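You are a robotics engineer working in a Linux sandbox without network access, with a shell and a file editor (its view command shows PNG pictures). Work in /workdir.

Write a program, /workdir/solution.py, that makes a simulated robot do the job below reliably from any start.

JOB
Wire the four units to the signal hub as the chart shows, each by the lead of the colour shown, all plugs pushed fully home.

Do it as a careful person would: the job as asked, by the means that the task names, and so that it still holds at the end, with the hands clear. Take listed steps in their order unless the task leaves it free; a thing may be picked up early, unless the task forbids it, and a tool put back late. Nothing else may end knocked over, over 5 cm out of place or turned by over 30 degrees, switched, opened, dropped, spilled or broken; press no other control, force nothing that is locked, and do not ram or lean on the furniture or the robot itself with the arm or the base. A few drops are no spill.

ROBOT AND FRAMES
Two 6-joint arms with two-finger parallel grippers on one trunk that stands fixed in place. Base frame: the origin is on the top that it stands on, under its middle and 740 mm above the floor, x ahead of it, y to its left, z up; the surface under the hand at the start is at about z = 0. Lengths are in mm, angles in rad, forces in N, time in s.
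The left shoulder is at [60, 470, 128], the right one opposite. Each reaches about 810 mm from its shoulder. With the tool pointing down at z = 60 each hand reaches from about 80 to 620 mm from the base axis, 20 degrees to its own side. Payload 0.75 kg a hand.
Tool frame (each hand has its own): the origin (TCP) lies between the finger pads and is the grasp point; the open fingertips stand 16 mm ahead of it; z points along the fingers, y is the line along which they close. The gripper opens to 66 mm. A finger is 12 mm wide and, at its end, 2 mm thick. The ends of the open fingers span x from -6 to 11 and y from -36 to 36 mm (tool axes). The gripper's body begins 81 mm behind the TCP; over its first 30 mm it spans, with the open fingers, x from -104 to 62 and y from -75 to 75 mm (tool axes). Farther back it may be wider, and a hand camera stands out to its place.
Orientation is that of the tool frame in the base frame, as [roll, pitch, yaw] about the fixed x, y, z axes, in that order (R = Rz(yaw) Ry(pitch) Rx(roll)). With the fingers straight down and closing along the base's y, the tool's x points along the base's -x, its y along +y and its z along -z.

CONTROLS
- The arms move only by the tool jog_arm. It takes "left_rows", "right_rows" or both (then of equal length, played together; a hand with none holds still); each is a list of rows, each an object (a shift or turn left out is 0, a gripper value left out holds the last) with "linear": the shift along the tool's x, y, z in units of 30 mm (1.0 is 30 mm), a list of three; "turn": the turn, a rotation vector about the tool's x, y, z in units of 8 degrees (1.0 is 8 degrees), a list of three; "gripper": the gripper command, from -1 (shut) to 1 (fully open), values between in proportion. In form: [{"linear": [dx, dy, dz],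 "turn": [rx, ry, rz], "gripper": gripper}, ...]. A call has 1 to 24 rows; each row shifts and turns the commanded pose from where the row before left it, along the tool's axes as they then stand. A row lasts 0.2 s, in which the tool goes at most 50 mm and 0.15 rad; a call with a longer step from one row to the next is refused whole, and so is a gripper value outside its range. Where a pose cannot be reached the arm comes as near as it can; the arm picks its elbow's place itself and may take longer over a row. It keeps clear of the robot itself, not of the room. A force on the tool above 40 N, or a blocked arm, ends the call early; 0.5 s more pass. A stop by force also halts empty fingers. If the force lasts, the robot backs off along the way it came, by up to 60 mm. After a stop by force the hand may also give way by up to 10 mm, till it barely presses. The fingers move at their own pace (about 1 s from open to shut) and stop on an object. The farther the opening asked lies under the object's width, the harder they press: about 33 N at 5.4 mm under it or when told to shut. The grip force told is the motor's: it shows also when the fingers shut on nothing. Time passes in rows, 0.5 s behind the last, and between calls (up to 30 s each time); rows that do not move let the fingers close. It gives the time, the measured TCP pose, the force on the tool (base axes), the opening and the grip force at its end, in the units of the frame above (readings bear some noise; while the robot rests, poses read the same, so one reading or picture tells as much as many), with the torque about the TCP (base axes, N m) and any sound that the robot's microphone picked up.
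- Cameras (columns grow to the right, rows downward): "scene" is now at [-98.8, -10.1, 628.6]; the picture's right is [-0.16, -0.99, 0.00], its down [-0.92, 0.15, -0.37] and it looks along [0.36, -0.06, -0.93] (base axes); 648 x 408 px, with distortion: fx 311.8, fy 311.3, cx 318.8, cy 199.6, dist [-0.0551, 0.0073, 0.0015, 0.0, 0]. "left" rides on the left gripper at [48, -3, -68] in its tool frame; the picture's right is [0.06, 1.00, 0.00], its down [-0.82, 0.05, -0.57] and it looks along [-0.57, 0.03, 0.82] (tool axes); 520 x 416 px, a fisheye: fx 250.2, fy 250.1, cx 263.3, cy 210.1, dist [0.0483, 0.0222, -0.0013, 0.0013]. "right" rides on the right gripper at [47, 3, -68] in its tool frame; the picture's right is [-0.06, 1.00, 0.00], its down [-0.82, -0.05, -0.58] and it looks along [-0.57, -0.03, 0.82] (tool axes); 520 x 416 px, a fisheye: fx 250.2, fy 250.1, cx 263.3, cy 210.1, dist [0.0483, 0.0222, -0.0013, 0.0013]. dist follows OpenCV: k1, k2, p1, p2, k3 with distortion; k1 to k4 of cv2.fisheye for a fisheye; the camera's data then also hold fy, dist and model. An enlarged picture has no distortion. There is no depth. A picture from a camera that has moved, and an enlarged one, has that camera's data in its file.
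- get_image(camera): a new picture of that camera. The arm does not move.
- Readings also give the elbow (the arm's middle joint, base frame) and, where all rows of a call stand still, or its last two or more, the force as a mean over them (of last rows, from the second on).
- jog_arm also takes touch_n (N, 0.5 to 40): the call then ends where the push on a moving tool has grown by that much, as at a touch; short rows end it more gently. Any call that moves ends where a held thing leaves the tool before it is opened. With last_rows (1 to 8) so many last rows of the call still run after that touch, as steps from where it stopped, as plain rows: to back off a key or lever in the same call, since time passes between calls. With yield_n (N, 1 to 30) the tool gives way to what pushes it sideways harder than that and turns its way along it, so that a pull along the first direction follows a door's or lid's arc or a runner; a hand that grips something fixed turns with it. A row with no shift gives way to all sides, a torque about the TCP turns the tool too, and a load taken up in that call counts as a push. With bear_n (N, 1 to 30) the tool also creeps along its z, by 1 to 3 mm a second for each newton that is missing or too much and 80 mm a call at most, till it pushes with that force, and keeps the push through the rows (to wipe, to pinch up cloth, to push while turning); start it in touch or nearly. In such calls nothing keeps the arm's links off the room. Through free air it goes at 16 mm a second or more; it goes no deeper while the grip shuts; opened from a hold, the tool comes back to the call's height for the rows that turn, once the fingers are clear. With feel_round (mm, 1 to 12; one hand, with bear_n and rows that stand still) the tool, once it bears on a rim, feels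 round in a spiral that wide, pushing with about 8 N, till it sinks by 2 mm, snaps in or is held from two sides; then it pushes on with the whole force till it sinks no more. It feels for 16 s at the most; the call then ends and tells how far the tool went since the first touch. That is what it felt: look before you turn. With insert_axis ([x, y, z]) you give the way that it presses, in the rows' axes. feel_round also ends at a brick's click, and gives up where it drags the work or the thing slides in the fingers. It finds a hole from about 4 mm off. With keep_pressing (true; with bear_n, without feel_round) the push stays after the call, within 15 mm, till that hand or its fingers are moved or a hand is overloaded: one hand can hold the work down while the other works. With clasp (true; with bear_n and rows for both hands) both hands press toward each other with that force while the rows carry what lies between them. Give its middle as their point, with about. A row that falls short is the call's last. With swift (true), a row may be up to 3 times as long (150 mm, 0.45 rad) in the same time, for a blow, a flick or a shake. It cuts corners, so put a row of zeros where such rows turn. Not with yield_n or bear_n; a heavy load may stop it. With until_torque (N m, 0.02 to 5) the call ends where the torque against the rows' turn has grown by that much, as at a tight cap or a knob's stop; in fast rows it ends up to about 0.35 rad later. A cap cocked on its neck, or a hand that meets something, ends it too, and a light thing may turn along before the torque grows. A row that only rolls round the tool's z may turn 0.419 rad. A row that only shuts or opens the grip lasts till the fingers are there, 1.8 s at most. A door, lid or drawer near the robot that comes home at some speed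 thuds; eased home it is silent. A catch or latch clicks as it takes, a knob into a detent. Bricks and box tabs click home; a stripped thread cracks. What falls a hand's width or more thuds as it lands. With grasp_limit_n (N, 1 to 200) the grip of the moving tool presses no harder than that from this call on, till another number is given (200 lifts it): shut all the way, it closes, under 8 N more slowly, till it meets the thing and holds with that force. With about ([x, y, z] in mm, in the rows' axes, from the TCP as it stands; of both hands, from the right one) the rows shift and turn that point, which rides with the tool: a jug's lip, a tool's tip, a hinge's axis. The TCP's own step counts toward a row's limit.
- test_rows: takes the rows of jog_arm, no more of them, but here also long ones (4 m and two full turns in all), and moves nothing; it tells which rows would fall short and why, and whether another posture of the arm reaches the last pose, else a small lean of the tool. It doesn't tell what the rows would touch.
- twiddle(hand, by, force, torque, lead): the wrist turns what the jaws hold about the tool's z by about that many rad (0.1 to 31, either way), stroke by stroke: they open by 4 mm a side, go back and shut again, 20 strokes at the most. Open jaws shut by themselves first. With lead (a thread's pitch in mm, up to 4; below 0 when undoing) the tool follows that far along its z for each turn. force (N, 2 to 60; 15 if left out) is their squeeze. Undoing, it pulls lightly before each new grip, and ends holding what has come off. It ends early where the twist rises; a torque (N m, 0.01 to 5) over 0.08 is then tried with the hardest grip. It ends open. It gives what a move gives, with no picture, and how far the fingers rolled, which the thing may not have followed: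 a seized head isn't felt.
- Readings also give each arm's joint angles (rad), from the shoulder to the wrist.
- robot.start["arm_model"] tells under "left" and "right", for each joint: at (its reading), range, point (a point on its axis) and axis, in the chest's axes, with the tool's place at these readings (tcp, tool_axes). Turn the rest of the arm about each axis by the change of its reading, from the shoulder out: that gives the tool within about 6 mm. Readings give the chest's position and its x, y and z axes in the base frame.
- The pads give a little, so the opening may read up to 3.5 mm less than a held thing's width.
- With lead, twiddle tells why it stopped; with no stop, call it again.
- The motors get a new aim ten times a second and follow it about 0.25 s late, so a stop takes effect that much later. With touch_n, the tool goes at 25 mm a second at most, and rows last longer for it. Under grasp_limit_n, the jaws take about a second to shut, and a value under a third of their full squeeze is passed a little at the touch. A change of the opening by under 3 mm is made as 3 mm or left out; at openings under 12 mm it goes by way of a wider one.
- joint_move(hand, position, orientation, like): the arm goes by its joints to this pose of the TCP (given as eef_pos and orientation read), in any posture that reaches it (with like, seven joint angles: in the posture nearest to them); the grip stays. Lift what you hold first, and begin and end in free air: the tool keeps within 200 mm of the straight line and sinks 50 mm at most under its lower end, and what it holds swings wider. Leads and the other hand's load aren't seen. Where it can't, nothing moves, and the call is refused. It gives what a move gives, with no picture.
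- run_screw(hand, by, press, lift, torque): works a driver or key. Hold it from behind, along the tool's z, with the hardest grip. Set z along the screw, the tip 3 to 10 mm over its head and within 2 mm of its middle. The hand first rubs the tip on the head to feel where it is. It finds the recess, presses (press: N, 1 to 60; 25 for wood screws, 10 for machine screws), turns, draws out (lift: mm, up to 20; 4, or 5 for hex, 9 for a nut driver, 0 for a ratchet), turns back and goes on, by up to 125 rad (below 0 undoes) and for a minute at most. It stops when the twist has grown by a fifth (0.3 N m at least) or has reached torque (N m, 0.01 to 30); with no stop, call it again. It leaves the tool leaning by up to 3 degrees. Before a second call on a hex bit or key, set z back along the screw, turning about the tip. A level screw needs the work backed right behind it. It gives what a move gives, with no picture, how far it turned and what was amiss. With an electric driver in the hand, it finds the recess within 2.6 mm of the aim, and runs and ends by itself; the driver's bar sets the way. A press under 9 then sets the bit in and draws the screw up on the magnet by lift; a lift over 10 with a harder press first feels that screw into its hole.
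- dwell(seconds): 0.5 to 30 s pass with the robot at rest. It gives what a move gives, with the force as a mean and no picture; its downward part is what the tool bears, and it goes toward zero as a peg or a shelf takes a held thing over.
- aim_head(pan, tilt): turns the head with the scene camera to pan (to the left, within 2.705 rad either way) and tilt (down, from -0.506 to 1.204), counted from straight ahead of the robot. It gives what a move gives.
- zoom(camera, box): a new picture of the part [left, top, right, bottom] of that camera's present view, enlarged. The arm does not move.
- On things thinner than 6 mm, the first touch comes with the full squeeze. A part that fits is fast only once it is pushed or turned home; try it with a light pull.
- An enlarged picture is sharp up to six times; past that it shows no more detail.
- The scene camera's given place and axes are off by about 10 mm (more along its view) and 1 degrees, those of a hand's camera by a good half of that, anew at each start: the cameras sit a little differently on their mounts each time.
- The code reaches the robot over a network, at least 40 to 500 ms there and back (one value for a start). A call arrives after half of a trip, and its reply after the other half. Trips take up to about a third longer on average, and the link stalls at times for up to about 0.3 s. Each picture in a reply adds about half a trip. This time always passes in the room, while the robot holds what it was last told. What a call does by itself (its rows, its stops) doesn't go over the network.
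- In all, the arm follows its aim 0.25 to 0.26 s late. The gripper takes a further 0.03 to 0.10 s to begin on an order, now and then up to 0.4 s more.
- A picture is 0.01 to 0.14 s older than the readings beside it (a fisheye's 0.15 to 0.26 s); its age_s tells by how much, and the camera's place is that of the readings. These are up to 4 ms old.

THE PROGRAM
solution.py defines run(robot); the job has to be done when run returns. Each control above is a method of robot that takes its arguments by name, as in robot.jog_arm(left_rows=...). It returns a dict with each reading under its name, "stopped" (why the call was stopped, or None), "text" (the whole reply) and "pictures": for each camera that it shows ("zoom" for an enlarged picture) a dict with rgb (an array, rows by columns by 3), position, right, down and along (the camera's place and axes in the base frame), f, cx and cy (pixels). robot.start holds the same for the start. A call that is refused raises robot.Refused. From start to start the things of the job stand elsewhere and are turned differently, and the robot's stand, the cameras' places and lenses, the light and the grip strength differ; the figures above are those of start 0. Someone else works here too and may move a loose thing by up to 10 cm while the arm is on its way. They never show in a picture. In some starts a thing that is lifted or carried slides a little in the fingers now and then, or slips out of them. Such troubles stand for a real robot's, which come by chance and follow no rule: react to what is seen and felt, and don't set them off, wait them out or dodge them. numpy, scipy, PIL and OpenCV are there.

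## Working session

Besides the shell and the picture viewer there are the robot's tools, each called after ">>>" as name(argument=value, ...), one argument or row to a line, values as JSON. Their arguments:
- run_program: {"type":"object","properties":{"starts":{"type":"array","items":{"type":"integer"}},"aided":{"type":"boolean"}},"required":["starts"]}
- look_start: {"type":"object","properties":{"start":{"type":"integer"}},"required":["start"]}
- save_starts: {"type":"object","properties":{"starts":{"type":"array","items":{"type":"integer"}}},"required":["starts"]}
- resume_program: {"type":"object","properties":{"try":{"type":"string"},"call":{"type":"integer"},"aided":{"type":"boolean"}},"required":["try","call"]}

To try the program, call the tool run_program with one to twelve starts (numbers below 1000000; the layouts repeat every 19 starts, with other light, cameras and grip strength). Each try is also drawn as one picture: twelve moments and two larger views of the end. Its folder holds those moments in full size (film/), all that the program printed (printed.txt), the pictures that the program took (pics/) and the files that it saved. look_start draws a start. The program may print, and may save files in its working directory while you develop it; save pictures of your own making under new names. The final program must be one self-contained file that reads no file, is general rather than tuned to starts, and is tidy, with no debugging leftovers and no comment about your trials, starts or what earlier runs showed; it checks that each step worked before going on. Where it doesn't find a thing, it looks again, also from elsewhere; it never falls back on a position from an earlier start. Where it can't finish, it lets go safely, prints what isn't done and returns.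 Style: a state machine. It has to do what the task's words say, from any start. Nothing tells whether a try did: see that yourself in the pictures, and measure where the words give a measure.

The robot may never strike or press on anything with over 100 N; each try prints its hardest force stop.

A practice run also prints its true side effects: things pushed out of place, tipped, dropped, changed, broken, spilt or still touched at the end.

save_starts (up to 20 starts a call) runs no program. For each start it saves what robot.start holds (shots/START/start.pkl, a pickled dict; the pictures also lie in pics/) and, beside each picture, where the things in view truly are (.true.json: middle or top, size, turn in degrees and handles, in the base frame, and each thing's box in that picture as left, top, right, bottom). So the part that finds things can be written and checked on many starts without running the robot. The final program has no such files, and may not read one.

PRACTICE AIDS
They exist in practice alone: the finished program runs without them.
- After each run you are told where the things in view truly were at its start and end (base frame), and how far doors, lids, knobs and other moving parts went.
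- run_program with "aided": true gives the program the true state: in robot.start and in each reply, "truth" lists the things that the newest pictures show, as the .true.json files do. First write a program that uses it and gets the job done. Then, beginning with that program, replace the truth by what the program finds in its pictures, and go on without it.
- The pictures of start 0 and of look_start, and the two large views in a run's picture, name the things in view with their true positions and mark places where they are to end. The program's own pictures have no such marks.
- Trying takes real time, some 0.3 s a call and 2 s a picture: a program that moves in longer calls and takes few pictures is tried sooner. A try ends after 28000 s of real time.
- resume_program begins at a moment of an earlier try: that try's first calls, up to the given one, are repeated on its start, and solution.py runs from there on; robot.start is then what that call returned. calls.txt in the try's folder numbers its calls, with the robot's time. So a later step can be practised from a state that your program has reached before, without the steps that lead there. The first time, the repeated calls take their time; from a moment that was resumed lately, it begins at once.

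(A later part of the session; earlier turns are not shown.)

```bash
cd /workdir && sed -n 1480,1879p solution.py
```

```text
        """A map from the hands' cameras, for a plug that the head does not find."""
        rows = {170.0: [], self.rig.p[0] - 140.0: [], self.rig.p[0] - 30.0: []}
        for arm in self.arms:
            for y, x in itertools.product(arm.side * np.array([330.0, 110.0]), rows):
                arm.move(arm.within_reach(hand_pose([x, y, 220.0])))
                rows[x].append(arm.look([[x + dx, y + dy, 0.0] for dx in (-150, 30) for dy in (-130, 0, 130)]))
            self.park(arm)
        return TableMap([view for x in sorted(rows) for view in rows[x]], self.rig, HANDLE_RADIUS)

    # ---- states

    def survey(self):
        """Find the sockets and read the chart."""
        self.surveys += 1
        if self.surveys > MOST_SURVEYS:
            return None
        for arm in self.arms:
            self.park(arm)
        for pan, tilt in HEAD_AIMS:
            self.aim_head(pan, tilt)
            reading = self.read_rig()
            if reading is not None:
                self.head_sockets, self.rig, self.wanted = reading
                return self.calibrate
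        raise Setback("the sockets or the chart cannot be made out")

    def calibrate(self):
        """Look at the sockets with each hand from several places, to learn where the hands really are."""
        calibration = Calibration(self.arms, self.rig)
        change = 8.0 * (self.surveys - 1)
        for arm in self.arms:
            for back, side, height, yaw, tilt in CALIBRATION_VIEWS:
                rig = calibration.rig
                pose = hand_pose(rig.point([-back, arm.side * (side + change), height + change]),
                                 rig.yaw + arm.side * np.radians(yaw), np.radians(tilt))
                if arm.joints_for(pose) is not None:
                    arm.move(pose)
                    calibration.add(arm)
            self.park(arm)
            calibration.add_fingertips(arm)
        for arm in self.arms:
            calibration.match(arm, 0.03)
        if min(calibration.agreeing(arm) for arm in self.arms) < 7:
            raise Setback("the hands' views of the sockets do not agree")
        self.rig = calibration.rig
        self.head_fix = head_correction(self.head, bearings(self.head, self.head_sockets), self.rig.sockets)
        return self.choose

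    def check_sockets(self, strip):
        """The plugs that are in sockets, by socket; those that have come loose are struck off."""
        depths = {socket: strip.depth_in(self.rig.sockets[socket], self.rig.inward, self.wanted[socket])
                  for socket in self.entered if socket in self.home or self.pressed[socket] <= MOST_PRESSES}
        self.entered = {socket for socket, depth in depths.items() if depth is not None}
        self.latched &= self.entered
        self.home = {socket for socket in self.home & self.entered if depths[socket] > PIN_LENGTH - 5.0}
        for socket in self.home:
            self.pressed[socket] = 0
        return {socket: self.plug_in(socket, depths[socket]) for socket in self.entered}

    def plan_on(self, table, seated, open_sockets, spare=0):
        """A planner for the free plugs on a map, with some spare finds of each colour."""
        known = [plug.centre for plug in seated.values()]
        plugs = [plug for colour, sockets in open_sockets.items() if sockets
                 for plug in table.plugs(colour, known)[:len(sockets) + spare]]
        plugs = [next((other for other in self.turned[::-1] if other.overlaps(plug)), plug) for plug in plugs]
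        return Planner(self.arms, self.rig, table, plugs, seated, self.misses)

    def choose(self):
        """Look at the table and decide what to do next."""
        self.rounds += 1
        self.task = None
        table, strip = self.map_table()
        seated = self.check_sockets(strip)
        if self.rounds > MOST_ROUNDS:
            return None
        open_sockets = {colour: [socket for socket in sorted(self.wanted, reverse=True)
                                 if self.wanted[socket] == colour and socket not in self.entered] for colour in HUES}
        self.planner = self.plan_on(table, seated, open_sockets)
        if len(self.home) == len(self.wanted):
            return self.inspect
        for socket in self.entered - self.home:
            self.task = Task(self.planner.taker(socket), seated[socket], socket=socket)
            self.pressed[socket] += 1
            return self.press if self.pressed[socket] <= MOST_PRESSES else self.unplug
        colours = self.planner.lead_order(open_sockets)
        if all(plug.colour != colours[0] for plug in self.planner.plugs):
            second_look = self.plan_on(self.search_table(), seated, open_sockets)
            self.planner.plugs += [plug for plug in second_look.plugs if plug.colour == colours[0]]
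        self.task = self.next_task(colours, open_sockets, strip)
        if self.task is None:
            self.planner = self.plan_on(self.search_table(), seated, open_sockets, spare=2)
            self.task = self.next_task(colours, open_sockets, strip)
        if self.task is None:
            print("No plug that is left can be taken.")
            return None
        return self.pick

    def inspect(self):
        """Look closely for a plug that a tug at its cable has drawn out a little; the job is done if there is none."""
        for socket, gap in self.measure_gaps().items():
            if gap > MOST_GAP * (1 + self.tightened[socket]):
                self.tightened[socket] += 1
                if self.tightened[socket] > MOST_TIGHTENINGS:
                    self.latched.discard(socket)
                    self.home.discard(socket)
                    return self.choose
                self.task = Task(self.planner.taker(socket), self.plug_in(socket, PIN_LENGTH - gap), socket=socket)
                return self.tighten
        return None

    def next_task(self, colours, open_sockets, strip):
        """Clear the socket. Take a plug by its handle; if that is buried or was missed twice, by its cable first."""
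        for colour in colours:
            socket = open_sockets[colour][0]
            task = self.planner.off_socket(strip, socket) if self.swept[socket] < MOST_SWEEPS else None
            self.swept[socket] += task is not None
            if task is None and self.fumbles[colour] < MOST_FUMBLES:
                task = self.planner.by_handle(colour, socket, 4.0)
            task = task or self.planner.by_cable(colour, socket) or self.planner.by_handle(colour, socket, np.inf)
            if task is not None:
                return task
        return None

    def see_lying(self, guess):
        """Where a plug that is not held really is, and the picture that shows it."""
        view = self.task.arm.look(guess.surface(-40.0, TIP_AHEAD, 18.0))
        plug = fit_plug(view, guess)
        if plug is None:
            raise Setback(f"the {guess.colour} plug does not show where it was seen")
        if not boot_behind(view, plug):
            self.turned.append(Plug(plug.colour, guess.centre, direction(yaw_of(-plug.axis))))
            raise Setback(f"the {guess.colour} plug points the other way")
        return plug, view

    def check_grip(self):
        width = self.task.arm.width
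        if not (EMPTY_GRIP < width < 6.5 if self.task.by_cable else 11.5 < width < 14.7):
            raise Setback(f"the fingers are {width} mm apart and do not hold what they should")

    def see_held(self, also=np.zeros((0, 3))):
        """Measure anew how the plug lies in the fingers; gives the picture."""
        arm, task = self.task.arm, self.task
        view = arm.look(np.vstack([task.held.carried(arm.pose).surface(-28.0, TIP_AHEAD + 4, 13.0), also]))
        self.check_grip()
        plug = fit_plug(view, task.held.carried(arm.pose), held=True)
        task.measured = plug is not None
        if task.measured:
            held = plug.carried(arm.pose.inverse())
            if np.linalg.norm(np.cross(held.centre - HOLD, held.axis)) > 11.0 or abs(held.axis[1]) > 0.2:
                raise Setback("another plug has come along between the fingers")
            if not boot_behind(view, plug):
                raise Setback("the plug is held the wrong way round")
            task.held = held
        return view

    def see_free(self, also=np.zeros((0, 3))):
        """The same, and make sure that no cable has come along."""
        view = self.see_held(also)
        plug = self.task.held.carried(self.task.arm.pose)
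        if handle_covered(view, plug) or (self.task.measured and pin_covered(view, plug)):
            raise Snag("a cable rides on the plug")
        return view

    def hover(self, pose):
        """Come down from above to a pose in free air."""
        arm = self.task.arm
        arm.move(arm.within_reach(pose.shifted(100 * UP)), arm.within_reach(pose))

    def pick(self):
        """Take hold of a plug or its cable, draw it out from under other cables, and lift it."""
        task = self.task
        arm, grasp, plug = task.arm, task.grasp, task.plug
        arm.grip(grasp.opening)
        self.hover(grasp.pose(plug).shifted(45 * UP - 12 * plug.axis))
        covered = task.by_cable or self.planner.cable_ahead(plug)
        if not task.by_cable:
            plug, _ = self.see_lying(plug)
            arm.settle(grasp.pose(plug).shifted(20 * UP), 2.0, tries=4)
            plug, view = self.see_lying(plug)
            if handle_covered(view, plug) and self.fumbles[plug.colour] < MOST_FUMBLES:
                raise Snag("a cable lies on the plug")
            covered = covered or pin_covered(view, plug)
        pose = grasp.pose(plug)
        arm.settle(pose.shifted(10 * UP), 1.5, tries=5)
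        arm.settle(pose, [2.0, 2.0, 1.0], tries=4)
        arm.grip(0.0)
        self.check_grip()
        task.held = grasp.held(plug.colour)
        self.turned.clear()
        if task.by_cable:
            self.fumbles[plug.colour] = 0
        if covered:
            back = self.planner.room_behind(task, pose, 60.0)
            pose = arm.within_reach(pose.shifted(8 * UP - back * task.plug.axis))
            arm.creep(pose)
        arm.creep(arm.within_reach(pose.shifted(60 * UP)))
        task.lifted = arm.pose
        if not task.by_cable:
            self.see_free()
        return self.lay_down if task.socket is None else self.insert

    def carry(self, pose):
        """Take what is held out to the open strip between the pole and the rig, then to a pose."""
        arm = self.task.arm
        place = self.rig.local(arm.pose.p)[0]
        shift = np.clip(place, 140.0 - self.rig.p[0], -110.0) - place
        detour = [arm.within_reach(arm.pose.shifted(shift * self.rig.inward))] if abs(shift) > 10 else []
        arm.creep(*detour, arm.within_reach(pose))
        self.check_grip()

    def lay_down(self):
        """Put the plug on its spot."""
        task = self.task

        def over_spot(height):
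            lying = above_table(pose_putting(task.held, task.spot.tip, task.spot.axis), 2 * HANDLE_RADIUS)
            return task.arm.within_reach(lying.shifted(height * UP))

        self.carry(over_spot(60.0))
        if not task.by_cable:
            self.see_held()
        task.arm.settle(over_spot(15.0), 3.0, tries=3)
        task.arm.settle(over_spot(0.5), [4.0, 4.0, 1.5], tries=3)
        return self.withdraw

    def insert(self):
        """Bring the pin into its socket by sight, then push the plug home."""
        arm, task, inward = self.task.arm, self.task, self.rig.inward
        socket = self.rig.sockets[task.socket]

        def at(depth, height=0.0):
            return pose_putting(task.held, socket + depth * inward + height * UP, inward)

        self.carry(at(-65.0, 40.0))
        self.see_free()
        if not task.measured:
            raise Setback("the held plug cannot be made out")
        if arm.joints_for(at(PIN_LENGTH + 8.0)) is None or self.planner.clearance(at(PIN_LENGTH - 4.0), 15.0) < 2.0:
            raise Setback("the plug lies badly in the fingers")
        arm.creep(at(-34.0, 25.0))
        for _ in range(4):
            arm.settle(at(-24.0, 5.0), 3.0, tries=2)
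            stroke = Stroke(arm, at, inward)
            for gap in (16.0, 8.0):
                stroke.advance(-gap, 3.0)
                view = self.see_free(ring(socket, inward, 9.0))
                found = fit_socket(view, socket, inward, task.held.carried(arm.pose))
                socket = socket if found is None else found - AIM_BELOW * UP
            if stroke.enter():
                self.see_held()
                plug = task.held.carried(arm.pose)
                mouth = plug.centre + plug.axis * ((socket - plug.centre) @ inward / (plug.axis @ inward))
                if np.linalg.norm(mouth - socket) < 3.0 and stroke.depth > 5.0:
                    socket = mouth
                    self.entered.add(task.socket)
                    self.pressed[task.socket] = 0
                    return self.seat(stroke)
            stroke.back_off()
            if not task.measured:
                break
        raise Setback("the pin does not find the socket")

    def seat(self, stroke):
        """Push the plug home. One that is latched already gives no snap, so the next look judges it."""
        socket = self.task.socket
        if stroke.push_home():
            self.latched.add(socket)
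            self.tightened[socket] = 0
            self.misses.clear()
            self.fumbles.clear()
        if socket in self.latched:
            self.home.add(socket)
        return self.withdraw

    def take_seated(self, grasp):
        """Shut the fingers on a plug that is part way in; gives the tool's pose for each depth of the pin."""
        arm, inward = self.task.arm, self.rig.inward
        arm.grip(grasp.opening)
        self.hover(grasp.pose(self.task.plug).shifted(35 * UP - 10 * inward))
        plug, _ = self.see_lying(self.task.plug)
        arm.settle(grasp.pose(plug).shifted(15 * UP - 2 * inward), 1.5, tries=4)
        arm.settle(grasp.pose(plug), 1.2, tries=5)
        arm.grip(0.0)
        pose, start = arm.pose, (plug.tip - self.rig.sockets[self.task.socket]) @ inward
        return lambda depth: pose.shifted((depth - start) * inward)

    def press(self):
        """Push a plug that is part way in home, from behind its handle."""
        return self.seat(Stroke(self.task.arm, self.take_seated(BOOT_GRASP), self.rig.inward))

    def tighten(self):
        """Push a plug that is still latched back to its stop."""
        stroke = Stroke(self.task.arm, self.take_seated(BOOT_GRASP), self.rig.inward)
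        for force in (5.0, 10.0, 15.0, 18.0, 18.0):
            if not self.task.arm.reply["stopped"]:
                stroke.step(2.0, force)
        self.task.arm.anchor()
        return self.withdraw

    def unplug(self):
        """Pull out a plug that will not go home and lay it down, to start afresh."""
        task = self.task
        task.grasp = Grasp(ahead=-4.0)
        at = self.take_seated(task.grasp)
        self.check_grip()
        stroke = Stroke(task.arm, lambda out: at(-out), -self.rig.inward)
        stroke.drive(5.0)
        task.arm.anchor()
        if stroke.depth < 0.0:
            raise Setback("the plug does not come out")
        self.entered.discard(task.socket)
        task.held, task.jammed = task.grasp.held(task.plug.colour), True
        self.misses.append(task)
        return self.put_away

    def back_away(self):
        """Take the held plug away from the rig and off the table."""
        arm = self.task.arm
        back = min(-70.0 - self.rig.local(self.task.held.carried(arm.pose).tip)[0], 0.0) * self.rig.inward
        rise = max(70.0 - arm.pose.p[2], 0.0) * UP
        arm.creep(*(arm.within_reach(arm.pose.shifted(back + share * rise)) for share in (0.2, 1.0)))

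    def put_away(self):
        """Find a spot for the held plug."""
        self.back_away()
        self.task.spot = self.planner.free_spot(self.task, self.task.arm)
        return self.set_down if self.task.spot is None else self.lay_down

    def put_back(self):
        """Return to where the plug was lifted, so that a cable that has caught on it goes slack."""
        if np.linalg.norm(self.task.arm.pose.p - self.task.lifted.p) > 20.0:
            self.back_away()
            self.task.arm.creep(self.task.arm.within_reach(self.task.lifted))
        return self.set_down

    def set_down(self):
        """Lower what is held to the table where it is."""
        arm = self.task.arm
        if self.rig.local(arm.pose.p)[0] < -60.0:
            for height in (35.0, 18.0):
                arm.settle(arm.within_reach(arm.pose.shifted((height - arm.pose.point(HOLD)[2]) * UP)), 4.0, tries=3)
        return self.withdraw

    def clear(self, arm):
        """Let go, rise slowly till any cable has slid off the fingers, and leave the head's view."""
        arm.grip(max(26.0, arm.width))
        if arm.pose.p[2] < 180.0:
            place = self.rig.local(arm.pose.p)[0]
            with contextlib.suppress(Setback):
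                arm.creep(arm.within_reach(arm.pose.shifted(50 * UP - 8 * (place > -90) * self.rig.inward)))
            shift = np.clip(place, 140.0 - self.rig.p[0], -90.0) - place
            arm.creep(arm.within_reach(arm.pose.shifted(shift * self.rig.inward + (220 - arm.pose.p[2]) * UP)))
        self.park(arm)

    def withdraw(self):
        self.task.held = None
        self.clear(self.task.arm)
        return self.choose

    def recover(self, snagged):
        """After a setback: put down what is held, clear the hand, and look afresh."""
        task = self.task
        if task is None:
            for arm in self.arms:
                self.clear(arm)
            return self.survey if self.planner is None else self.choose
        task.setbacks += 1
        if task.setbacks == 1:
            self.misses.append(task)
            self.fumbles[task.plug.colour] = 1 if task.by_cable else self.fumbles[task.plug.colour] + 1 + snagged
        if task.held is None or task.arm.width < EMPTY_GRIP or task.socket in self.entered or task.setbacks > 2:
            return self.withdraw
        if task.setbacks == 1 and snagged and task.lifted is not None:
            return self.put_back
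        return self.put_away if task.setbacks == 1 and task.spot is None and not snagged else self.set_down

    def finish(self):
        """Leave both hands empty and clear, and tell how the job stands."""
        if self.task is not None and self.task.held is not None and self.task.socket not in self.entered:
            with contextlib.suppress(Setback, self.robot.Refused):
                self.set_down()
        for arm in self.arms:
            with contextlib.suppress(Setback, self.robot.Refused):
                self.clear(arm)
        missing = [f"the {colour} lead's {'hub' if socket < 4 else 'unit'} end"
                   for socket, colour in self.wanted.items() if socket not in self.home]
        print("All plugs are home." if self.home and not missing else f"Not done: {', '.join(missing) or 'any plug'}.")


def run(robot):
    job = Job(robot)
    state, setbacks = job.survey, 0
    while state is not None and setbacks < MOST_SETBACKS:
        try:
            state = state()
        except (Setback, robot.Refused) as setback:
            print(f"Setback: {setback}.")
            state = functools.partial(job.recover, isinstance(setback, Snag))
            setbacks += 1
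    job.finish()
```

>>> run_program(
  starts=[161,162,163,164,165,166,167,20011,31337,47002,520019,903117],
)

```text
start 161: the program ran to its end; ended at 960 s after 740 calls; force stops 0; side effects: none; picture: runs/060_start161/film.png
truly, at the start (base frame, mm): yellow jack lead middle [213.0, -311.0, 3.0]; yellow jack plug middle [199.0, -150.0, 8.0], turned 8.0 degrees; yellow jack plug middle [243.0, -153.0, 8.0], turned 2.0 degrees; red jack lead middle [245.0, 230.0, 3.0]; red jack plug middle [176.0, 85.0, 8.0], turned 159.0 degrees; red jack plug middle [218.0, 71.0, 8.0], turned -13.0 degrees; blue jack lead middle [313.0, -206.0, 3.0]; blue jack plug middle [247.0, -59.0, 8.0], turned -170.0 degrees; blue jack plug middle [290.0, -47.0, 8.0], turned 174.0 degrees; green jack lead middle [352.0, 228.0, 3.0]; green jack plug middle [304.0, 74.0, 8.0], turned 159.0 degrees; green jack plug middle [348.0, 67.0, 8.0], turned -6.0 degrees; wiring chart middle [600.0, 34.0, 133.0], turned -90.0 degrees
truly, at the end (base frame, mm): yellow jack lead middle [354.0, 131.0, 23.0]; yellow jack plug middle [398.0, -7.0, 34.0], turned 89.0 degrees; yellow jack plug middle [398.0, 305.0, 34.0], turned -89.0 degrees; red jack lead middle [256.0, 39.0, 14.0]; red jack plug middle [398.0, -99.0, 34.0], turned -90.0 degrees; red jack plug middle [398.0, 175.0, 34.0], turned 92.0 degrees; blue jack lead middle [318.0, -138.0, 16.0]; blue jack plug middle [398.0, -235.0, 34.0], turned 89.0 degrees; blue jack plug middle [398.0, 39.0, 34.0], turned 90.0 degrees; green jack lead middle [318.0, -224.0, 21.0]; green jack plug middle [398.0, -53.0, 34.0], turned 127.0 degrees; green jack plug middle [398.0, -365.0, 34.0], turned 91.0 degrees;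 output hub middle [300.0, 575.0, 25.0], turned -90.0 degrees; large bearing middle [215.0, 620.0, 5.0], turned 180.0 degrees; lobed disc middle [300.0, 676.0, 9.0], turned -73.0 degrees; three-armed cover middle [421.0, 630.0, 9.0], turned -90.0 degrees
Setback: another plug has come along between the fingers.
All plugs are home.

start 162: the program ran to its end; ended at 1191 s after 749 calls; force stops 0; side effects: none; picture: runs/060_start162/film.png
truly, at the start (base frame, mm): yellow jack lead middle [165.0, -160.0, 3.0]; yellow jack plug middle [165.0, 1.0, 8.0], turned 2.0 degrees; yellow jack plug middle [209.0, -5.0, 8.0], turned -3.0 degrees; red jack lead middle [267.0, 286.0, 5.0]; red jack plug middle [172.0, 157.0, 8.0], turned -28.0 degrees; red jack plug middle [209.0, 134.0, 8.0], turned -166.0 degrees; blue jack lead middle [316.0, -168.0, 3.0]; blue jack plug middle [262.0, -17.0, 8.0], turned -174.0 degrees; blue jack plug middle [305.0, -8.0, 8.0], turned 169.0 degrees; green jack lead middle [255.0, 245.0, 4.0]; green jack plug middle [312.0, 94.0, 8.0], turned -154.0 degrees; green jack plug middle [350.0, 117.0, 8.0], turned 27.0 degrees; wiring chart middle [616.0, 26.0, 133.0], turned -90.0 degrees
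truly, at the end (base frame, mm): yellow jack lead middle [279.0, 161.0, 16.0]; yellow jack plug middle [398.0, 355.0, 34.0], turned 88.0 degrees; yellow jack plug middle [398.0, 43.0, 34.0], turned 92.0 degrees; red jack lead middle [303.0, 60.0, 20.0]; red jack plug middle [398.0, -49.0, 34.0], turned -89.0 degrees; red jack plug middle [398.0, 225.0, 34.0], turned 88.0 degrees; blue jack lead middle [257.0, -47.0, 14.0]; blue jack plug middle [398.0, 89.0, 34.0], turned -88.0 degrees; blue jack plug middle [398.0, -185.0, 34.0], turned 69.0 degrees; green jack lead middle [320.0, -108.0, 28.0]; green jack plug middle [398.0, -3.0, 34.0], turned 91.0 degrees; green jack plug middle [398.0, -315.0, 34.0], turned 91.0 degrees; output hub middle [300.0, 625.0, 25.0], turned -90.0 degrees; large bearing middle [215.0, 670.0, 5.0], turned 180.0 degrees; lobed disc middle [300.0, 726.0, 9.0], turned -73.0 degrees; three-armed cover middle [421.0, 680.0, 9.0], turned -90.0 degrees
Setback: a cable rides on the plug.
All plugs are home.

start 163: the program ran to its end; ended at 1140 s after 832 calls; force stops 0; side effects: none; picture: runs/060_start163/film.png
truly, at the start (base frame, mm): yellow jack lead middle [155.0, -248.0, 3.0]; yellow jack plug middle [60.0, -118.0, 8.0], turned 39.0 degrees; yellow jack plug middle [99.0, -98.0, 8.0], turned 33.0 degrees; red jack lead middle [153.0, 203.0, 3.0]; red jack plug middle [79.0, 58.0, 8.0], turned 146.0 degrees; red jack plug middle [122.0, 46.0, 8.0], turned 156.0 degrees; blue jack lead middle [236.0, -165.0, 3.0]; blue jack plug middle [188.0, -12.0, 8.0], turned -176.0 degrees; blue jack plug middle [231.0, -5.0, 8.0], turned 167.0 degrees; green jack lead middle [230.0, 340.0, 3.0]; green jack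 plug middle [229.0, 178.0, 8.0], turned 8.0 degrees; green jack plug middle [279.0, 187.0, 8.0], turned 113.0 degrees; wiring chart middle [515.0, -20.0, 133.0], turned -91.0 degrees
truly, at the end (base frame, mm): yellow jack lead middle [257.0, 230.0, 23.0]; yellow jack plug middle [298.0, 355.0, 34.0], turned 92.0 degrees; yellow jack plug middle [298.0, 43.0, 34.0], turned -90.0 degrees; red jack lead middle [157.0, 93.0, 16.0]; red jack plug middle [298.0, -49.0, 34.0], turned -92.0 degrees; red jack plug middle [298.0, 225.0, 34.0], turned 92.0 degrees; blue jack lead middle [186.0, -50.0, 18.0]; blue jack plug middle [298.0, -185.0, 34.0], turned 86.0 degrees; blue jack plug middle [298.0, 89.0, 34.0], turned 88.0 degrees; green jack lead middle [165.0, -163.0, 15.0]; green jack plug middle [298.0, -315.0, 34.0], turned 92.0 degrees; green jack plug middle [298.0, -3.0, 34.0], turned -90.0 degrees; output hub middle [200.0, 625.0, 25.0], turned -90.0 degrees; three-armed cover middle [321.0, 680.0, 9.0], turned -90.0 degrees; large bearing middle [115.0, 670.0, 5.0], turned 180.0 degrees; lobed disc middle [200.0, 726.0, 9.0], turned -73.0 degrees
Setback: a cable lies on the plug.
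Setback: the left arm was held up on its way.
All plugs are home.

start 164: the program ran to its end; ended at 1083 s after 828 calls; force stops 0; side effects: none; picture: runs/060_start164/film.png
truly, at the start (base frame, mm): yellow jack lead middle [205.0, -271.0, 3.0]; yellow jack plug middle [142.0, -123.0, 8.0], turned 26.0 degrees; yellow jack plug middle [185.0, -112.0, 8.0], turned 21.0 degrees; red jack lead middle [153.0, 233.0, 3.0]; red jack plug middle [103.0, 80.0, 8.0], turned 166.0 degrees; red jack plug middle [147.0, 72.0, 8.0], turned -6.0 degrees; blue jack lead middle [296.0, -347.0, 3.0]; blue jack plug middle [263.0, -194.0, 8.0], turned -170.0 degrees; blue jack plug middle [306.0, -185.0, 8.0], turned -179.0 degrees; green jack lead middle [312.0, 246.0, 3.0]; green jack plug middle [249.0, 103.0, 8.0], turned 151.0 degrees; green jack plug middle [290.0, 85.0, 8.0], turned -22.0 degrees; wiring chart middle [561.0, -58.0, 133.0], turned -90.0 degrees
truly, at the end (base frame, mm): yellow jack lead middle [215.0, 140.0, 17.0]; yellow jack plug middle [348.0, -7.0, 34.0], turned 89.0 degrees; yellow jack plug middle [348.0, 305.0, 34.0], turned -89.0 degrees; red jack lead middle [207.0, 38.0, 14.0]; red jack plug middle [348.0, -99.0, 34.0], turned -91.0 degrees; red jack plug middle [348.0, 175.0, 34.0], turned 93.0 degrees; blue jack lead middle [237.0, -95.0, 17.0]; blue jack plug middle [348.0, -235.0, 34.0], turned 87.0 degrees; blue jack plug middle [348.0, 39.0, 34.0], turned 87.0 degrees; green jack lead middle [213.0, -205.0, 13.0]; green jack plug middle [348.0, -365.0, 34.0], turned 91.0 degrees; green jack plug middle [348.0, -53.0, 34.0], turned 92.0 degrees; output hub middle [250.0, 575.0, 25.0], turned -90.0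 degrees; large bearing middle [165.0, 620.0, 5.0], turned 180.0 degrees; three-armed cover middle [371.0, 630.0, 9.0], turned -90.0 degrees; lobed disc middle [250.0, 676.0, 9.0], turned -73.0 degrees
Setback: a cable rides on the plug.
Setback: the fingers are 2.7 mm apart and do not hold what they should.
Setback: a cable rides on the plug.
All plugs are home.

start 165: the program ran to its end; ended at 972 s after 735 calls; force stops 0; side effects: none; picture: runs/060_start165/film.png
truly, at the start (base frame, mm): yellow jack lead middle [189.0, -164.0, 3.0]; yellow jack plug middle [145.0, -10.0, 8.0], turned 18.0 degrees; yellow jack plug middle [188.0, -4.0, 8.0], turned 13.0 degrees; red jack lead middle [219.0, 274.0, 3.0]; red jack plug middle [191.0, 115.0, 8.0], turned 174.0 degrees; red jack plug middle [235.0, 113.0, 8.0], turned 2.0 degrees; blue jack lead middle [329.0, -172.0, 3.0]; blue jack plug middle [247.0, -34.0, 8.0], turned -163.0 degrees; blue jack plug middle [287.0, -16.0, 8.0], turned -179.0 degrees; green jack lead middle [364.0, 316.0, 3.0]; green jack plug middle [289.0, 187.0, 8.0], turned 131.0 degrees; green jack plug middle [324.0, 159.0, 8.0], turned -37.0 degrees; wiring chart middle [615.0, -54.0, 133.0], turned -88.0 degrees
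truly, at the end (base frame, mm): yellow jack lead middle [272.0, 184.0, 18.0]; yellow jack plug middle [398.0, 355.0, 34.0], turned -89.0 degrees; yellow jack plug middle [398.0, 43.0, 34.0], turned -90.0 degrees; red jack lead middle [276.0, 111.0, 22.0]; red jack plug middle [398.0, -49.0, 34.0], turned -91.0 degrees; red jack plug middle [398.0, 225.0, 34.0], turned -90.0 degrees; blue jack lead middle [273.0, -8.0, 21.0]; blue jack plug middle [398.0, 89.0, 34.0], turned 88.0 degrees; blue jack plug middle [398.0, -185.0, 34.0], turned -78.0 degrees; green jack lead middle [264.0, -165.0, 13.0]; green jack plug middle [398.0, -315.0, 34.0], turned 92.0 degrees; green jack plug middle [398.0, -3.0, 34.0], turned 92.0 degrees; output hub middle [300.0, 625.0, 25.0], turned -90.0 degrees; large bearing middle [215.0, 670.0, 5.0], turned 180.0 degrees; lobed disc middle [300.0, 726.0, 9.0], turned -73.0 degrees; three-armed cover middle [421.0, 680.0, 9.0], turned -90.0 degrees
Setback: a cable lies on the plug.
All plugs are home.

start 166: the program ran to its end; ended at 983 s after 695 calls; force stops 1, the hardest at 40 N; side effects: none; picture: runs/060_start166/film.png
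truly, at the start (base frame, mm): yellow jack lead middle [85.0, -206.0, 3.0]; yellow jack plug middle [82.0, -45.0, 8.0], turned 4.0 degrees; yellow jack plug middle [126.0, -50.0, 8.0], turned -2.0 degrees; red jack lead middle [86.0, 225.0, 3.0]; red jack plug middle [133.0, 71.0, 8.0], turned -159.0 degrees; red jack plug middle [173.0, 90.0, 8.0], turned 29.0 degrees; blue jack lead middle [190.0, -207.0, 3.0]; blue jack plug middle [169.0, -48.0, 8.0], turned 174.0 degrees; blue jack plug middle [213.0, -48.0, 8.0], turned 157.0 degrees; green jack lead middle [319.0, 179.0, 3.0]; green jack plug middle [255.0, 43.0, 8.0], turned 138.0 degrees; green jack plug middle [292.0, 19.0, 8.0], turned -31.0 degrees; wiring chart middle [558.0, -43.0, 133.0], turned -89.0 degrees
truly, at the end (base frame, mm): yellow jack lead middle [256.0, 137.0, 21.0]; yellow jack plug middle [348.0, -7.0, 34.0], turned -90.0 degrees; yellow jack plug middle [348.0, 305.0, 34.0], turned 85.0 degrees; red jack lead middle [206.0, 39.0, 15.0]; red jack plug middle [348.0, -99.0, 34.0], turned 89.0 degrees; red jack plug middle [348.0, 175.0, 34.0], turned -101.0 degrees; blue jack lead middle [207.0, -99.0, 14.0]; blue jack plug middle [348.0, 39.0, 34.0], turned -88.0 degrees; blue jack plug middle [348.0, -235.0, 34.0], turned -86.0 degrees; green jack lead middle [300.0, -214.0, 17.0]; green jack plug middle [348.0, -365.0, 34.0], turned -90.0 degrees; green jack plug middle [348.0, -53.0, 34.0], turned 88.0 degrees; output hub middle [250.0, 575.0, 25.0], turned -90.0 degrees; large bearing middle [165.0, 620.0, 5.0], turned 180.0 degrees; three-armed cover middle [371.0, 630.0, 9.0], turned -90.0 degrees; lobed disc middle [250.0, 676.0, 9.0], turned -73.0 degrees
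Setback: the fingers are 27.7 mm apart and do not hold what they should.
All plugs are home.

start 167: the program ran to its end; ended at 1232 s after 745 calls; force stops 0; side effects: none; picture: runs/060_start167/film.png
truly, at the start (base frame, mm): yellow jack lead middle [251.0, -158.0, 3.0]; yellow jack plug middle [141.0, -41.0, 8.0], turned 154.0 degrees; yellow jack plug middle [176.0, -16.0, 8.0], turned 41.0 degrees; red jack lead middle [239.0, 288.0, 3.0]; red jack plug middle [184.0, 137.0, 8.0], turned 164.0 degrees; red jack plug middle [227.0, 127.0, 8.0], turned -8.0 degrees; blue jack lead middle [335.0, -273.0, 4.0]; blue jack plug middle [310.0, -113.0, 8.0], turned -81.0 degrees; blue jack plug middle [357.0, -114.0, 8.0], turned 173.0 degrees; green jack lead middle [362.0, 299.0, 27.0]; green jack plug middle [289.0, 162.0, 7.0], turned 160.0 degrees; green jack plug middle [332.0, 148.0, 8.0], turned -15.0 degrees; wiring chart middle [600.0, 12.0, 133.0], turned -93.0 degrees
truly, at the end (base frame, mm): yellow jack lead middle [265.0, 199.0, 17.0]; yellow jack plug middle [398.0, 355.0, 34.0], turned 89.0 degrees; yellow jack plug middle [398.0, 43.0, 34.0], turned 91.0 degrees; red jack lead middle [268.0, 101.0, 13.0]; red jack plug middle [398.0, -49.0, 34.0], turned -91.0 degrees; red jack plug middle [398.0, 225.0, 34.0], turned -92.0 degrees; blue jack lead middle [324.0, -20.0, 26.0]; blue jack plug middle [398.0, -185.0, 34.0], turned -34.0 degrees; blue jack plug middle [398.0, 89.0, 34.0], turned -86.0 degrees; green jack lead middle [332.0, -102.0, 39.0]; green jack plug middle [398.0, -315.0, 34.0], turned 89.0 degrees; green jack plug middle [398.0, -3.0, 34.0], turned 91.0 degrees; output hub middle [300.0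, 625.0, 25.0], turned -90.0 degrees; large bearing middle [215.0, 670.0, 5.0], turned 180.0 degrees; lobed disc middle [300.0, 726.0, 9.0], turned -73.0 degrees; three-armed cover middle [421.0, 680.0, 9.0], turned -90.0 degrees
All plugs are home.

start 20011: the program ran to its end; ended at 1034 s after 688 calls; force stops 0; side effects: none; picture: runs/060_start20011/film.png
truly, at the start (base frame, mm): yellow jack lead middle [217.0, -237.0, 3.0]; yellow jack plug middle [178.0, -81.0, 8.0], turned 17.0 degrees; yellow jack plug middle [221.0, -76.0, 8.0], turned 12.0 degrees; red jack lead middle [201.0, 268.0, 3.0]; red jack plug middle [145.0, 116.0, 8.0], turned 164.0 degrees; red jack plug middle [188.0, 107.0, 8.0], turned -8.0 degrees; blue jack lead middle [346.0, -210.0, 3.0]; blue jack plug middle [278.0, -68.0, 8.0], turned -158.0 degrees; blue jack plug middle [318.0, -50.0, 8.0], turned -166.0 degrees; green jack lead middle [311.0, 272.0, 3.0]; green jack plug middle [297.0, 112.0, 8.0], turned 171.0 degrees; green jack plug middle [342.0, 114.0, 8.0], turned 6.0 degrees; wiring chart middle [596.0, 15.0, 133.0], turned -89.0 degrees
truly, at the end (base frame, mm): yellow jack lead middle [264.0, 197.0, 16.0]; yellow jack plug middle [398.0, 355.0, 34.0], turned -90.0 degrees; yellow jack plug middle [398.0, 43.0, 34.0], turned -91.0 degrees; red jack lead middle [257.0, 88.0, 14.0]; red jack plug middle [398.0, -49.0, 34.0], turned 92.0 degrees; red jack plug middle [398.0, 225.0, 34.0], turned -165.0 degrees; blue jack lead middle [278.0, -48.0, 15.0]; blue jack plug middle [398.0, -185.0, 34.0], turned 88.0 degrees; blue jack plug middle [398.0, 89.0, 34.0], turned -89.0 degrees; green jack lead middle [263.0, -160.0, 13.0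]; green jack plug middle [398.0, -315.0, 34.0], turned 91.0 degrees; green jack plug middle [398.0, -3.0, 34.0], turned 92.0 degrees; output hub middle [300.0, 625.0, 25.0], turned -90.0 degrees; large bearing middle [215.0, 670.0, 5.0], turned 180.0 degrees; lobed disc middle [300.0, 726.0, 9.0], turned -73.0 degrees; three-armed cover middle [421.0, 680.0, 9.0], turned -90.0 degrees
All plugs are home.

start 31337: the program ran to its end; ended at 899 s after 692 calls; force stops 0; side effects: none; picture: runs/060_start31337/film.png
truly, at the start (base frame, mm): yellow jack lead middle [195.0, -246.0, 3.0]; yellow jack plug middle [174.0, -87.0, 8.0], turned 10.0 degrees; yellow jack plug middle [218.0, -87.0, 8.0], turned 5.0 degrees; red jack lead middle [154.0, 167.0, 3.0]; red jack plug middle [127.0, 8.0, 8.0], turned 175.0 degrees; red jack plug middle [171.0, 7.0, 8.0], turned 3.0 degrees; blue jack lead middle [312.0, -181.0, 3.0]; blue jack plug middle [275.0, -24.0, 8.0], turned 180.0 degrees; blue jack plug middle [318.0, -20.0, 8.0], turned 163.0 degrees; green jack lead middle [280.0, 307.0, 3.0]; green jack plug middle [256.0, 148.0, 8.0], turned 168.0 degrees; green jack plug middle [300.0, 148.0, 8.0], turned 2.0 degrees; wiring chart middle [613.0, 20.0, 133.0], turned -91.0 degrees
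truly, at the end (base frame, mm): yellow jack lead middle [268.0, 204.0, 15.0]; yellow jack plug middle [398.0, 355.0, 34.0], turned 87.0 degrees; yellow jack plug middle [398.0, 43.0, 34.0], turned 90.0 degrees; red jack lead middle [256.0, 89.0, 16.0]; red jack plug middle [398.0, -49.0, 34.0], turned 86.0 degrees; red jack plug middle [398.0, 225.0, 34.0], turned -77.0 degrees; blue jack lead middle [328.0, -16.0, 26.0]; blue jack plug middle [398.0, 89.0, 34.0], turned 88.0 degrees; blue jack plug middle [398.0, -185.0, 34.0], turned -88.0 degrees; green jack lead middle [305.0, -143.0, 21.0]; green jack plug middle [398.0, -3.0, 34.0], turned -90.0 degrees; green jack plug middle [398.0, -315.0, 34.0], turned -91.0 degrees; output hub middle [300.0, 625.0, 25.0], turned -90.0 degrees; large bearing middle [215.0, 670.0, 5.0], turned 180.0 degrees; three-armed cover middle [421.0, 680.0, 9.0], turned -90.0 degrees; lobed disc middle [300.0, 726.0, 9.0], turned -73.0 degrees
All plugs are home.

start 47002: the program ran to its end; ended at 975 s after 739 calls; force stops 0; side effects: none; picture: runs/060_start47002/film.png
truly, at the start (base frame, mm): yellow jack lead middle [251.0, -158.0, 3.0]; yellow jack plug middle [141.0, -41.0, 8.0], turned 154.0 degrees; yellow jack plug middle [176.0, -16.0, 8.0], turned 41.0 degrees; red jack lead middle [239.0, 288.0, 3.0]; red jack plug middle [184.0, 137.0, 8.0], turned 164.0 degrees; red jack plug middle [227.0, 127.0, 8.0], turned -8.0 degrees; blue jack lead middle [335.0, -273.0, 4.0]; blue jack plug middle [310.0, -113.0, 8.0], turned -81.0 degrees; blue jack plug middle [357.0, -114.0, 8.0], turned 173.0 degrees; green jack lead middle [362.0, 299.0, 27.0]; green jack plug middle [289.0, 162.0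, 7.0], turned 160.0 degrees; green jack plug middle [332.0, 148.0, 8.0], turned -15.0 degrees; wiring chart middle [600.0, 12.0, 133.0], turned -93.0 degrees
truly, at the end (base frame, mm): yellow jack lead middle [304.0, 190.0, 16.0]; yellow jack plug middle [398.0, 355.0, 34.0], turned -90.0 degrees; yellow jack plug middle [398.0, 43.0, 34.0], turned -86.0 degrees; red jack lead middle [274.0, 101.0, 15.0]; red jack plug middle [398.0, -49.0, 34.0], turned -92.0 degrees; red jack plug middle [398.0, 225.0, 34.0], turned -92.0 degrees; blue jack lead middle [279.0, -37.0, 19.0]; blue jack plug middle [398.0, -185.0, 34.0], turned -77.0 degrees; blue jack plug middle [398.0, 89.0, 34.0], turned 89.0 degrees; green jack lead middle [295.0, -112.0, 20.0]; green jack plug middle [398.0, -315.0, 34.0], turned 90.0 degrees; green jack plug middle [398.0, -3.0, 34.0], turned 90.0 degrees; output hub middle [300.0, 625.0, 25.0], turned -90.0 degrees; large bearing middle [215.0, 670.0, 5.0], turned 180.0 degrees; lobed disc middle [300.0, 726.0, 9.0], turned -73.0 degrees; three-armed cover middle [421.0, 680.0, 9.0], turned -90.0 degrees
Setback: the yellow plug points the other way.
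All plugs are home.

start 520019: the program ran to its end; ended at 1200 s after 715 calls; force stops 0; side effects: none; picture: runs/060_start520019/film.png
truly, at the start (base frame, mm): yellow jack lead middle [192.0, -201.0, 3.0]; yellow jack plug middle [147.0, -46.0, 8.0], turned 19.0 degrees; yellow jack plug middle [190.0, -40.0, 8.0], turned 14.0 degrees; red jack lead middle [158.0, 224.0, 3.0]; red jack plug middle [167.0, 63.0, 8.0], turned -173.0 degrees; red jack plug middle [211.0, 72.0, 8.0], turned 15.0 degrees; blue jack lead middle [338.0, -159.0, 3.0]; blue jack plug middle [271.0, -17.0, 8.0], turned -158.0 degrees; blue jack plug middle [311.0, 1.0, 8.0], turned -166.0 degrees; green jack lead middle [249.0, 311.0, 3.0]; green jack plug middle [292.0, 156.0, 8.0], turned -168.0 degrees; green jack plug middle [333.0, 173.0, 8.0], turned 26.0 degrees; wiring chart middle [602.0, 26.0, 133.0], turned -86.0 degrees
truly, at the end (base frame, mm): yellow jack lead middle [300.0, 187.0, 19.0]; yellow jack plug middle [398.0, 43.0, 34.0], turned -90.0 degrees; yellow jack plug middle [398.0, 355.0, 34.0], turned -90.0 degrees; red jack lead middle [257.0, 88.0, 13.0]; red jack plug middle [398.0, -49.0, 34.0], turned 90.0 degrees; red jack plug middle [398.0, 225.0, 34.0], turned -93.0 degrees; blue jack lead middle [311.0, -61.0, 18.0]; blue jack plug middle [398.0, -185.0, 34.0], turned 87.0 degrees; blue jack plug middle [398.0, 89.0, 34.0], turned -89.0 degrees; green jack lead middle [320.0, -136.0, 21.0]; green jack plug middle [398.0, -315.0, 34.0], turned -91.0 degrees; green jack plug middle [398.0, -3.0, 34.0], turned -90.0 degrees; output hub middle [300.0, 625.0, 25.0], turned -90.0 degrees; large bearing middle [215.0,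 670.0, 5.0], turned 180.0 degrees; lobed disc middle [300.0, 726.0, 9.0], turned -73.0 degrees; three-armed cover middle [421.0, 680.0, 9.0], turned -90.0 degrees
All plugs are home.

start 903117: the program ran to its end; ended at 947 s after 723 calls; force stops 0; side effects: none; picture: runs/060_start903117/film.png
truly, at the start (base frame, mm): yellow jack lead middle [213.0, -311.0, 3.0]; yellow jack plug middle [199.0, -150.0, 8.0], turned 8.0 degrees; yellow jack plug middle [243.0, -153.0, 8.0], turned 2.0 degrees; red jack lead middle [245.0, 230.0, 3.0]; red jack plug middle [176.0, 85.0, 8.0], turned 159.0 degrees; red jack plug middle [218.0, 71.0, 8.0], turned -13.0 degrees; blue jack lead middle [313.0, -206.0, 3.0]; blue jack plug middle [247.0, -59.0, 8.0], turned -170.0 degrees; blue jack plug middle [290.0, -47.0, 8.0], turned 174.0 degrees; green jack lead middle [352.0, 228.0, 3.0]; green jack plug middle [304.0, 74.0, 8.0], turned 159.0 degrees; green jack plug middle [348.0, 67.0, 8.0], turned -6.0 degrees; wiring chart middle [600.0, 34.0, 133.0], turned -90.0 degrees
truly, at the end (base frame, mm): yellow jack lead middle [289.0, 131.0, 19.0]; yellow jack plug middle [398.0, -7.0, 34.0], turned -90.0 degrees; yellow jack plug middle [398.0, 305.0, 34.0], turned 89.0 degrees; red jack lead middle [257.0, 43.0, 14.0]; red jack plug middle [398.0, -99.0, 34.0], turned -91.0 degrees; red jack plug middle [398.0, 175.0, 34.0], turned 91.0 degrees; blue jack lead middle [257.0, -107.0, 16.0]; blue jack plug middle [398.0, 39.0, 34.0], turned -88.0 degrees; blue jack plug middle [398.0, -235.0, 34.0], turned 92.0 degrees; green jack lead middle [264.0, -208.0, 14.0]; green jack plug middle [398.0, -365.0, 34.0], turned -91.0 degrees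; green jack plug middle [398.0, -53.0, 34.0], turned 92.0 degrees; output hub middle [300.0, 575.0, 25.0], turned -90.0 degrees; large bearing middle [215.0, 620.0, 5.0], turned 180.0 degrees; lobed disc middle [300.0, 676.0, 9.0], turned -73.0 degrees; three-armed cover middle [421.0, 630.0, 9.0], turned -90.0 degrees
Setback: the right arm was held up on its way.
All plugs are home.
```

```bash
cd /workdir && ls runs/059_start150 && head -c 700 runs/059_start150/calls.txt; echo; for r in 059_start150 059_start155 060_start164 060_start166 059_start159; do echo "== $r"; cat runs/$r/printed.txt; grep -n -i "stop\|slip\|left the\|thud\|fell" runs/$r/calls.txt | grep -v -i "touch" | cut -c1-220 | head -8; done; md5sum solution.py
```

```text
calls.txt
film
film.png
pics
printed.txt
solution.py
1 2.1 s jog_arm
2 3.1 s joint_move
3 5.9 s jog_arm
4 6.9 s joint_move
5 8.2 s aim_head
6 9.4 s dwell
7 9.7 s get_image
8 10.1 s zoom
9 10.5 s zoom
10 11.0 s zoom
11 11.4 s zoom
12 11.8 s zoom
13 12.2 s zoom
14 12.6 s zoom
15 13.1 s zoom
16 13.4 s zoom
17 13.9 s zoom
18 14.3 s zoom
19 14.7 s zoom
20 18.1 s jog_arm
21 19.4 s dwell
22 19.7 s get_image
23 21.5 s jog_arm
24 22.8 s dwell
25 23.0 s get_image
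26 25.1 s jog_arm
27 26.4 s dwell
28 26.6 s get_image
29 28.7 s jog_arm
30 30.0 s dwell
31 30.2 s get_image
32 33.0 s jog_arm
33 34.2 s dwell
34 34.5 s get_image
35 37.3 s jog_arm
36 38.6 s dwell
37 38.8 s get_image
38 41.3 s jog_arm
39 42.5 s dwell
40 42.8 s get_image
41 44.9 s jog_arm
42 46.2
== 059_start150
Setback: the fingers are 0.0 mm apart and do not hold what they should.
All plugs are home.
== 059_start155
Setback: the fingers are 0.0 mm apart and do not hold what they should.
All plugs are home.
== 060_start164
Setback: a cable rides on the plug.
Setback: the fingers are 2.7 mm apart and do not hold what they should.
Setback: a cable rides on the plug.
All plugs are home.
== 060_start166
Setback: the fingers are 27.7 mm apart and do not hold what they should.
All plugs are home.
== 059_start159
Setback: a cable rides on the plug.
Setback: the fingers are 16.1 mm apart and do not hold what they should.
Setback: the fingers are 15.0 mm apart and do not hold what they should.
All plugs are home.
951372c833b32be3b6c1ebb0c6d44f63  solution.py
```

View /workdir/runs/060_start166/film.png

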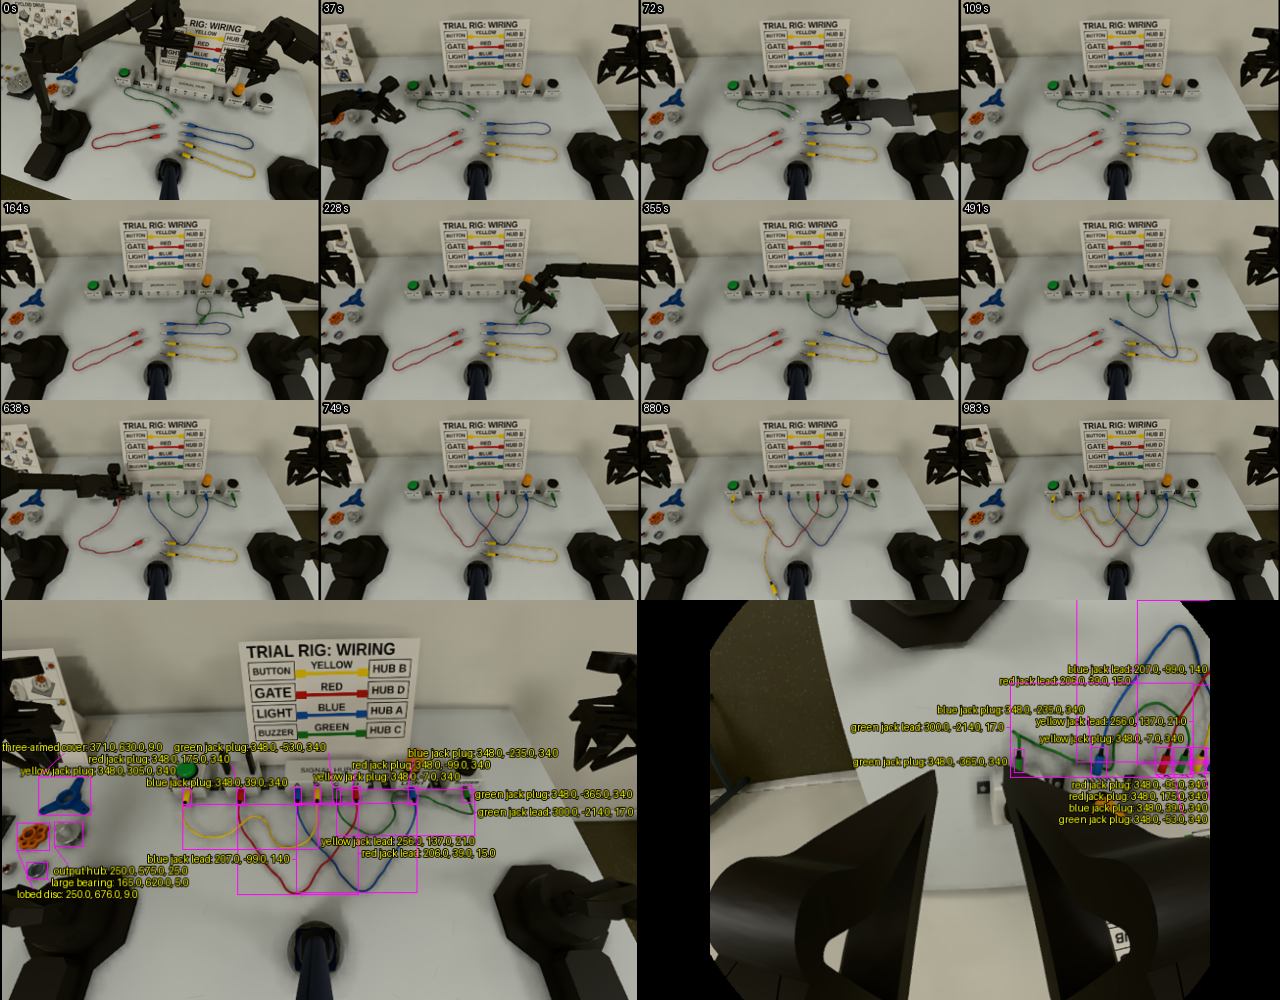

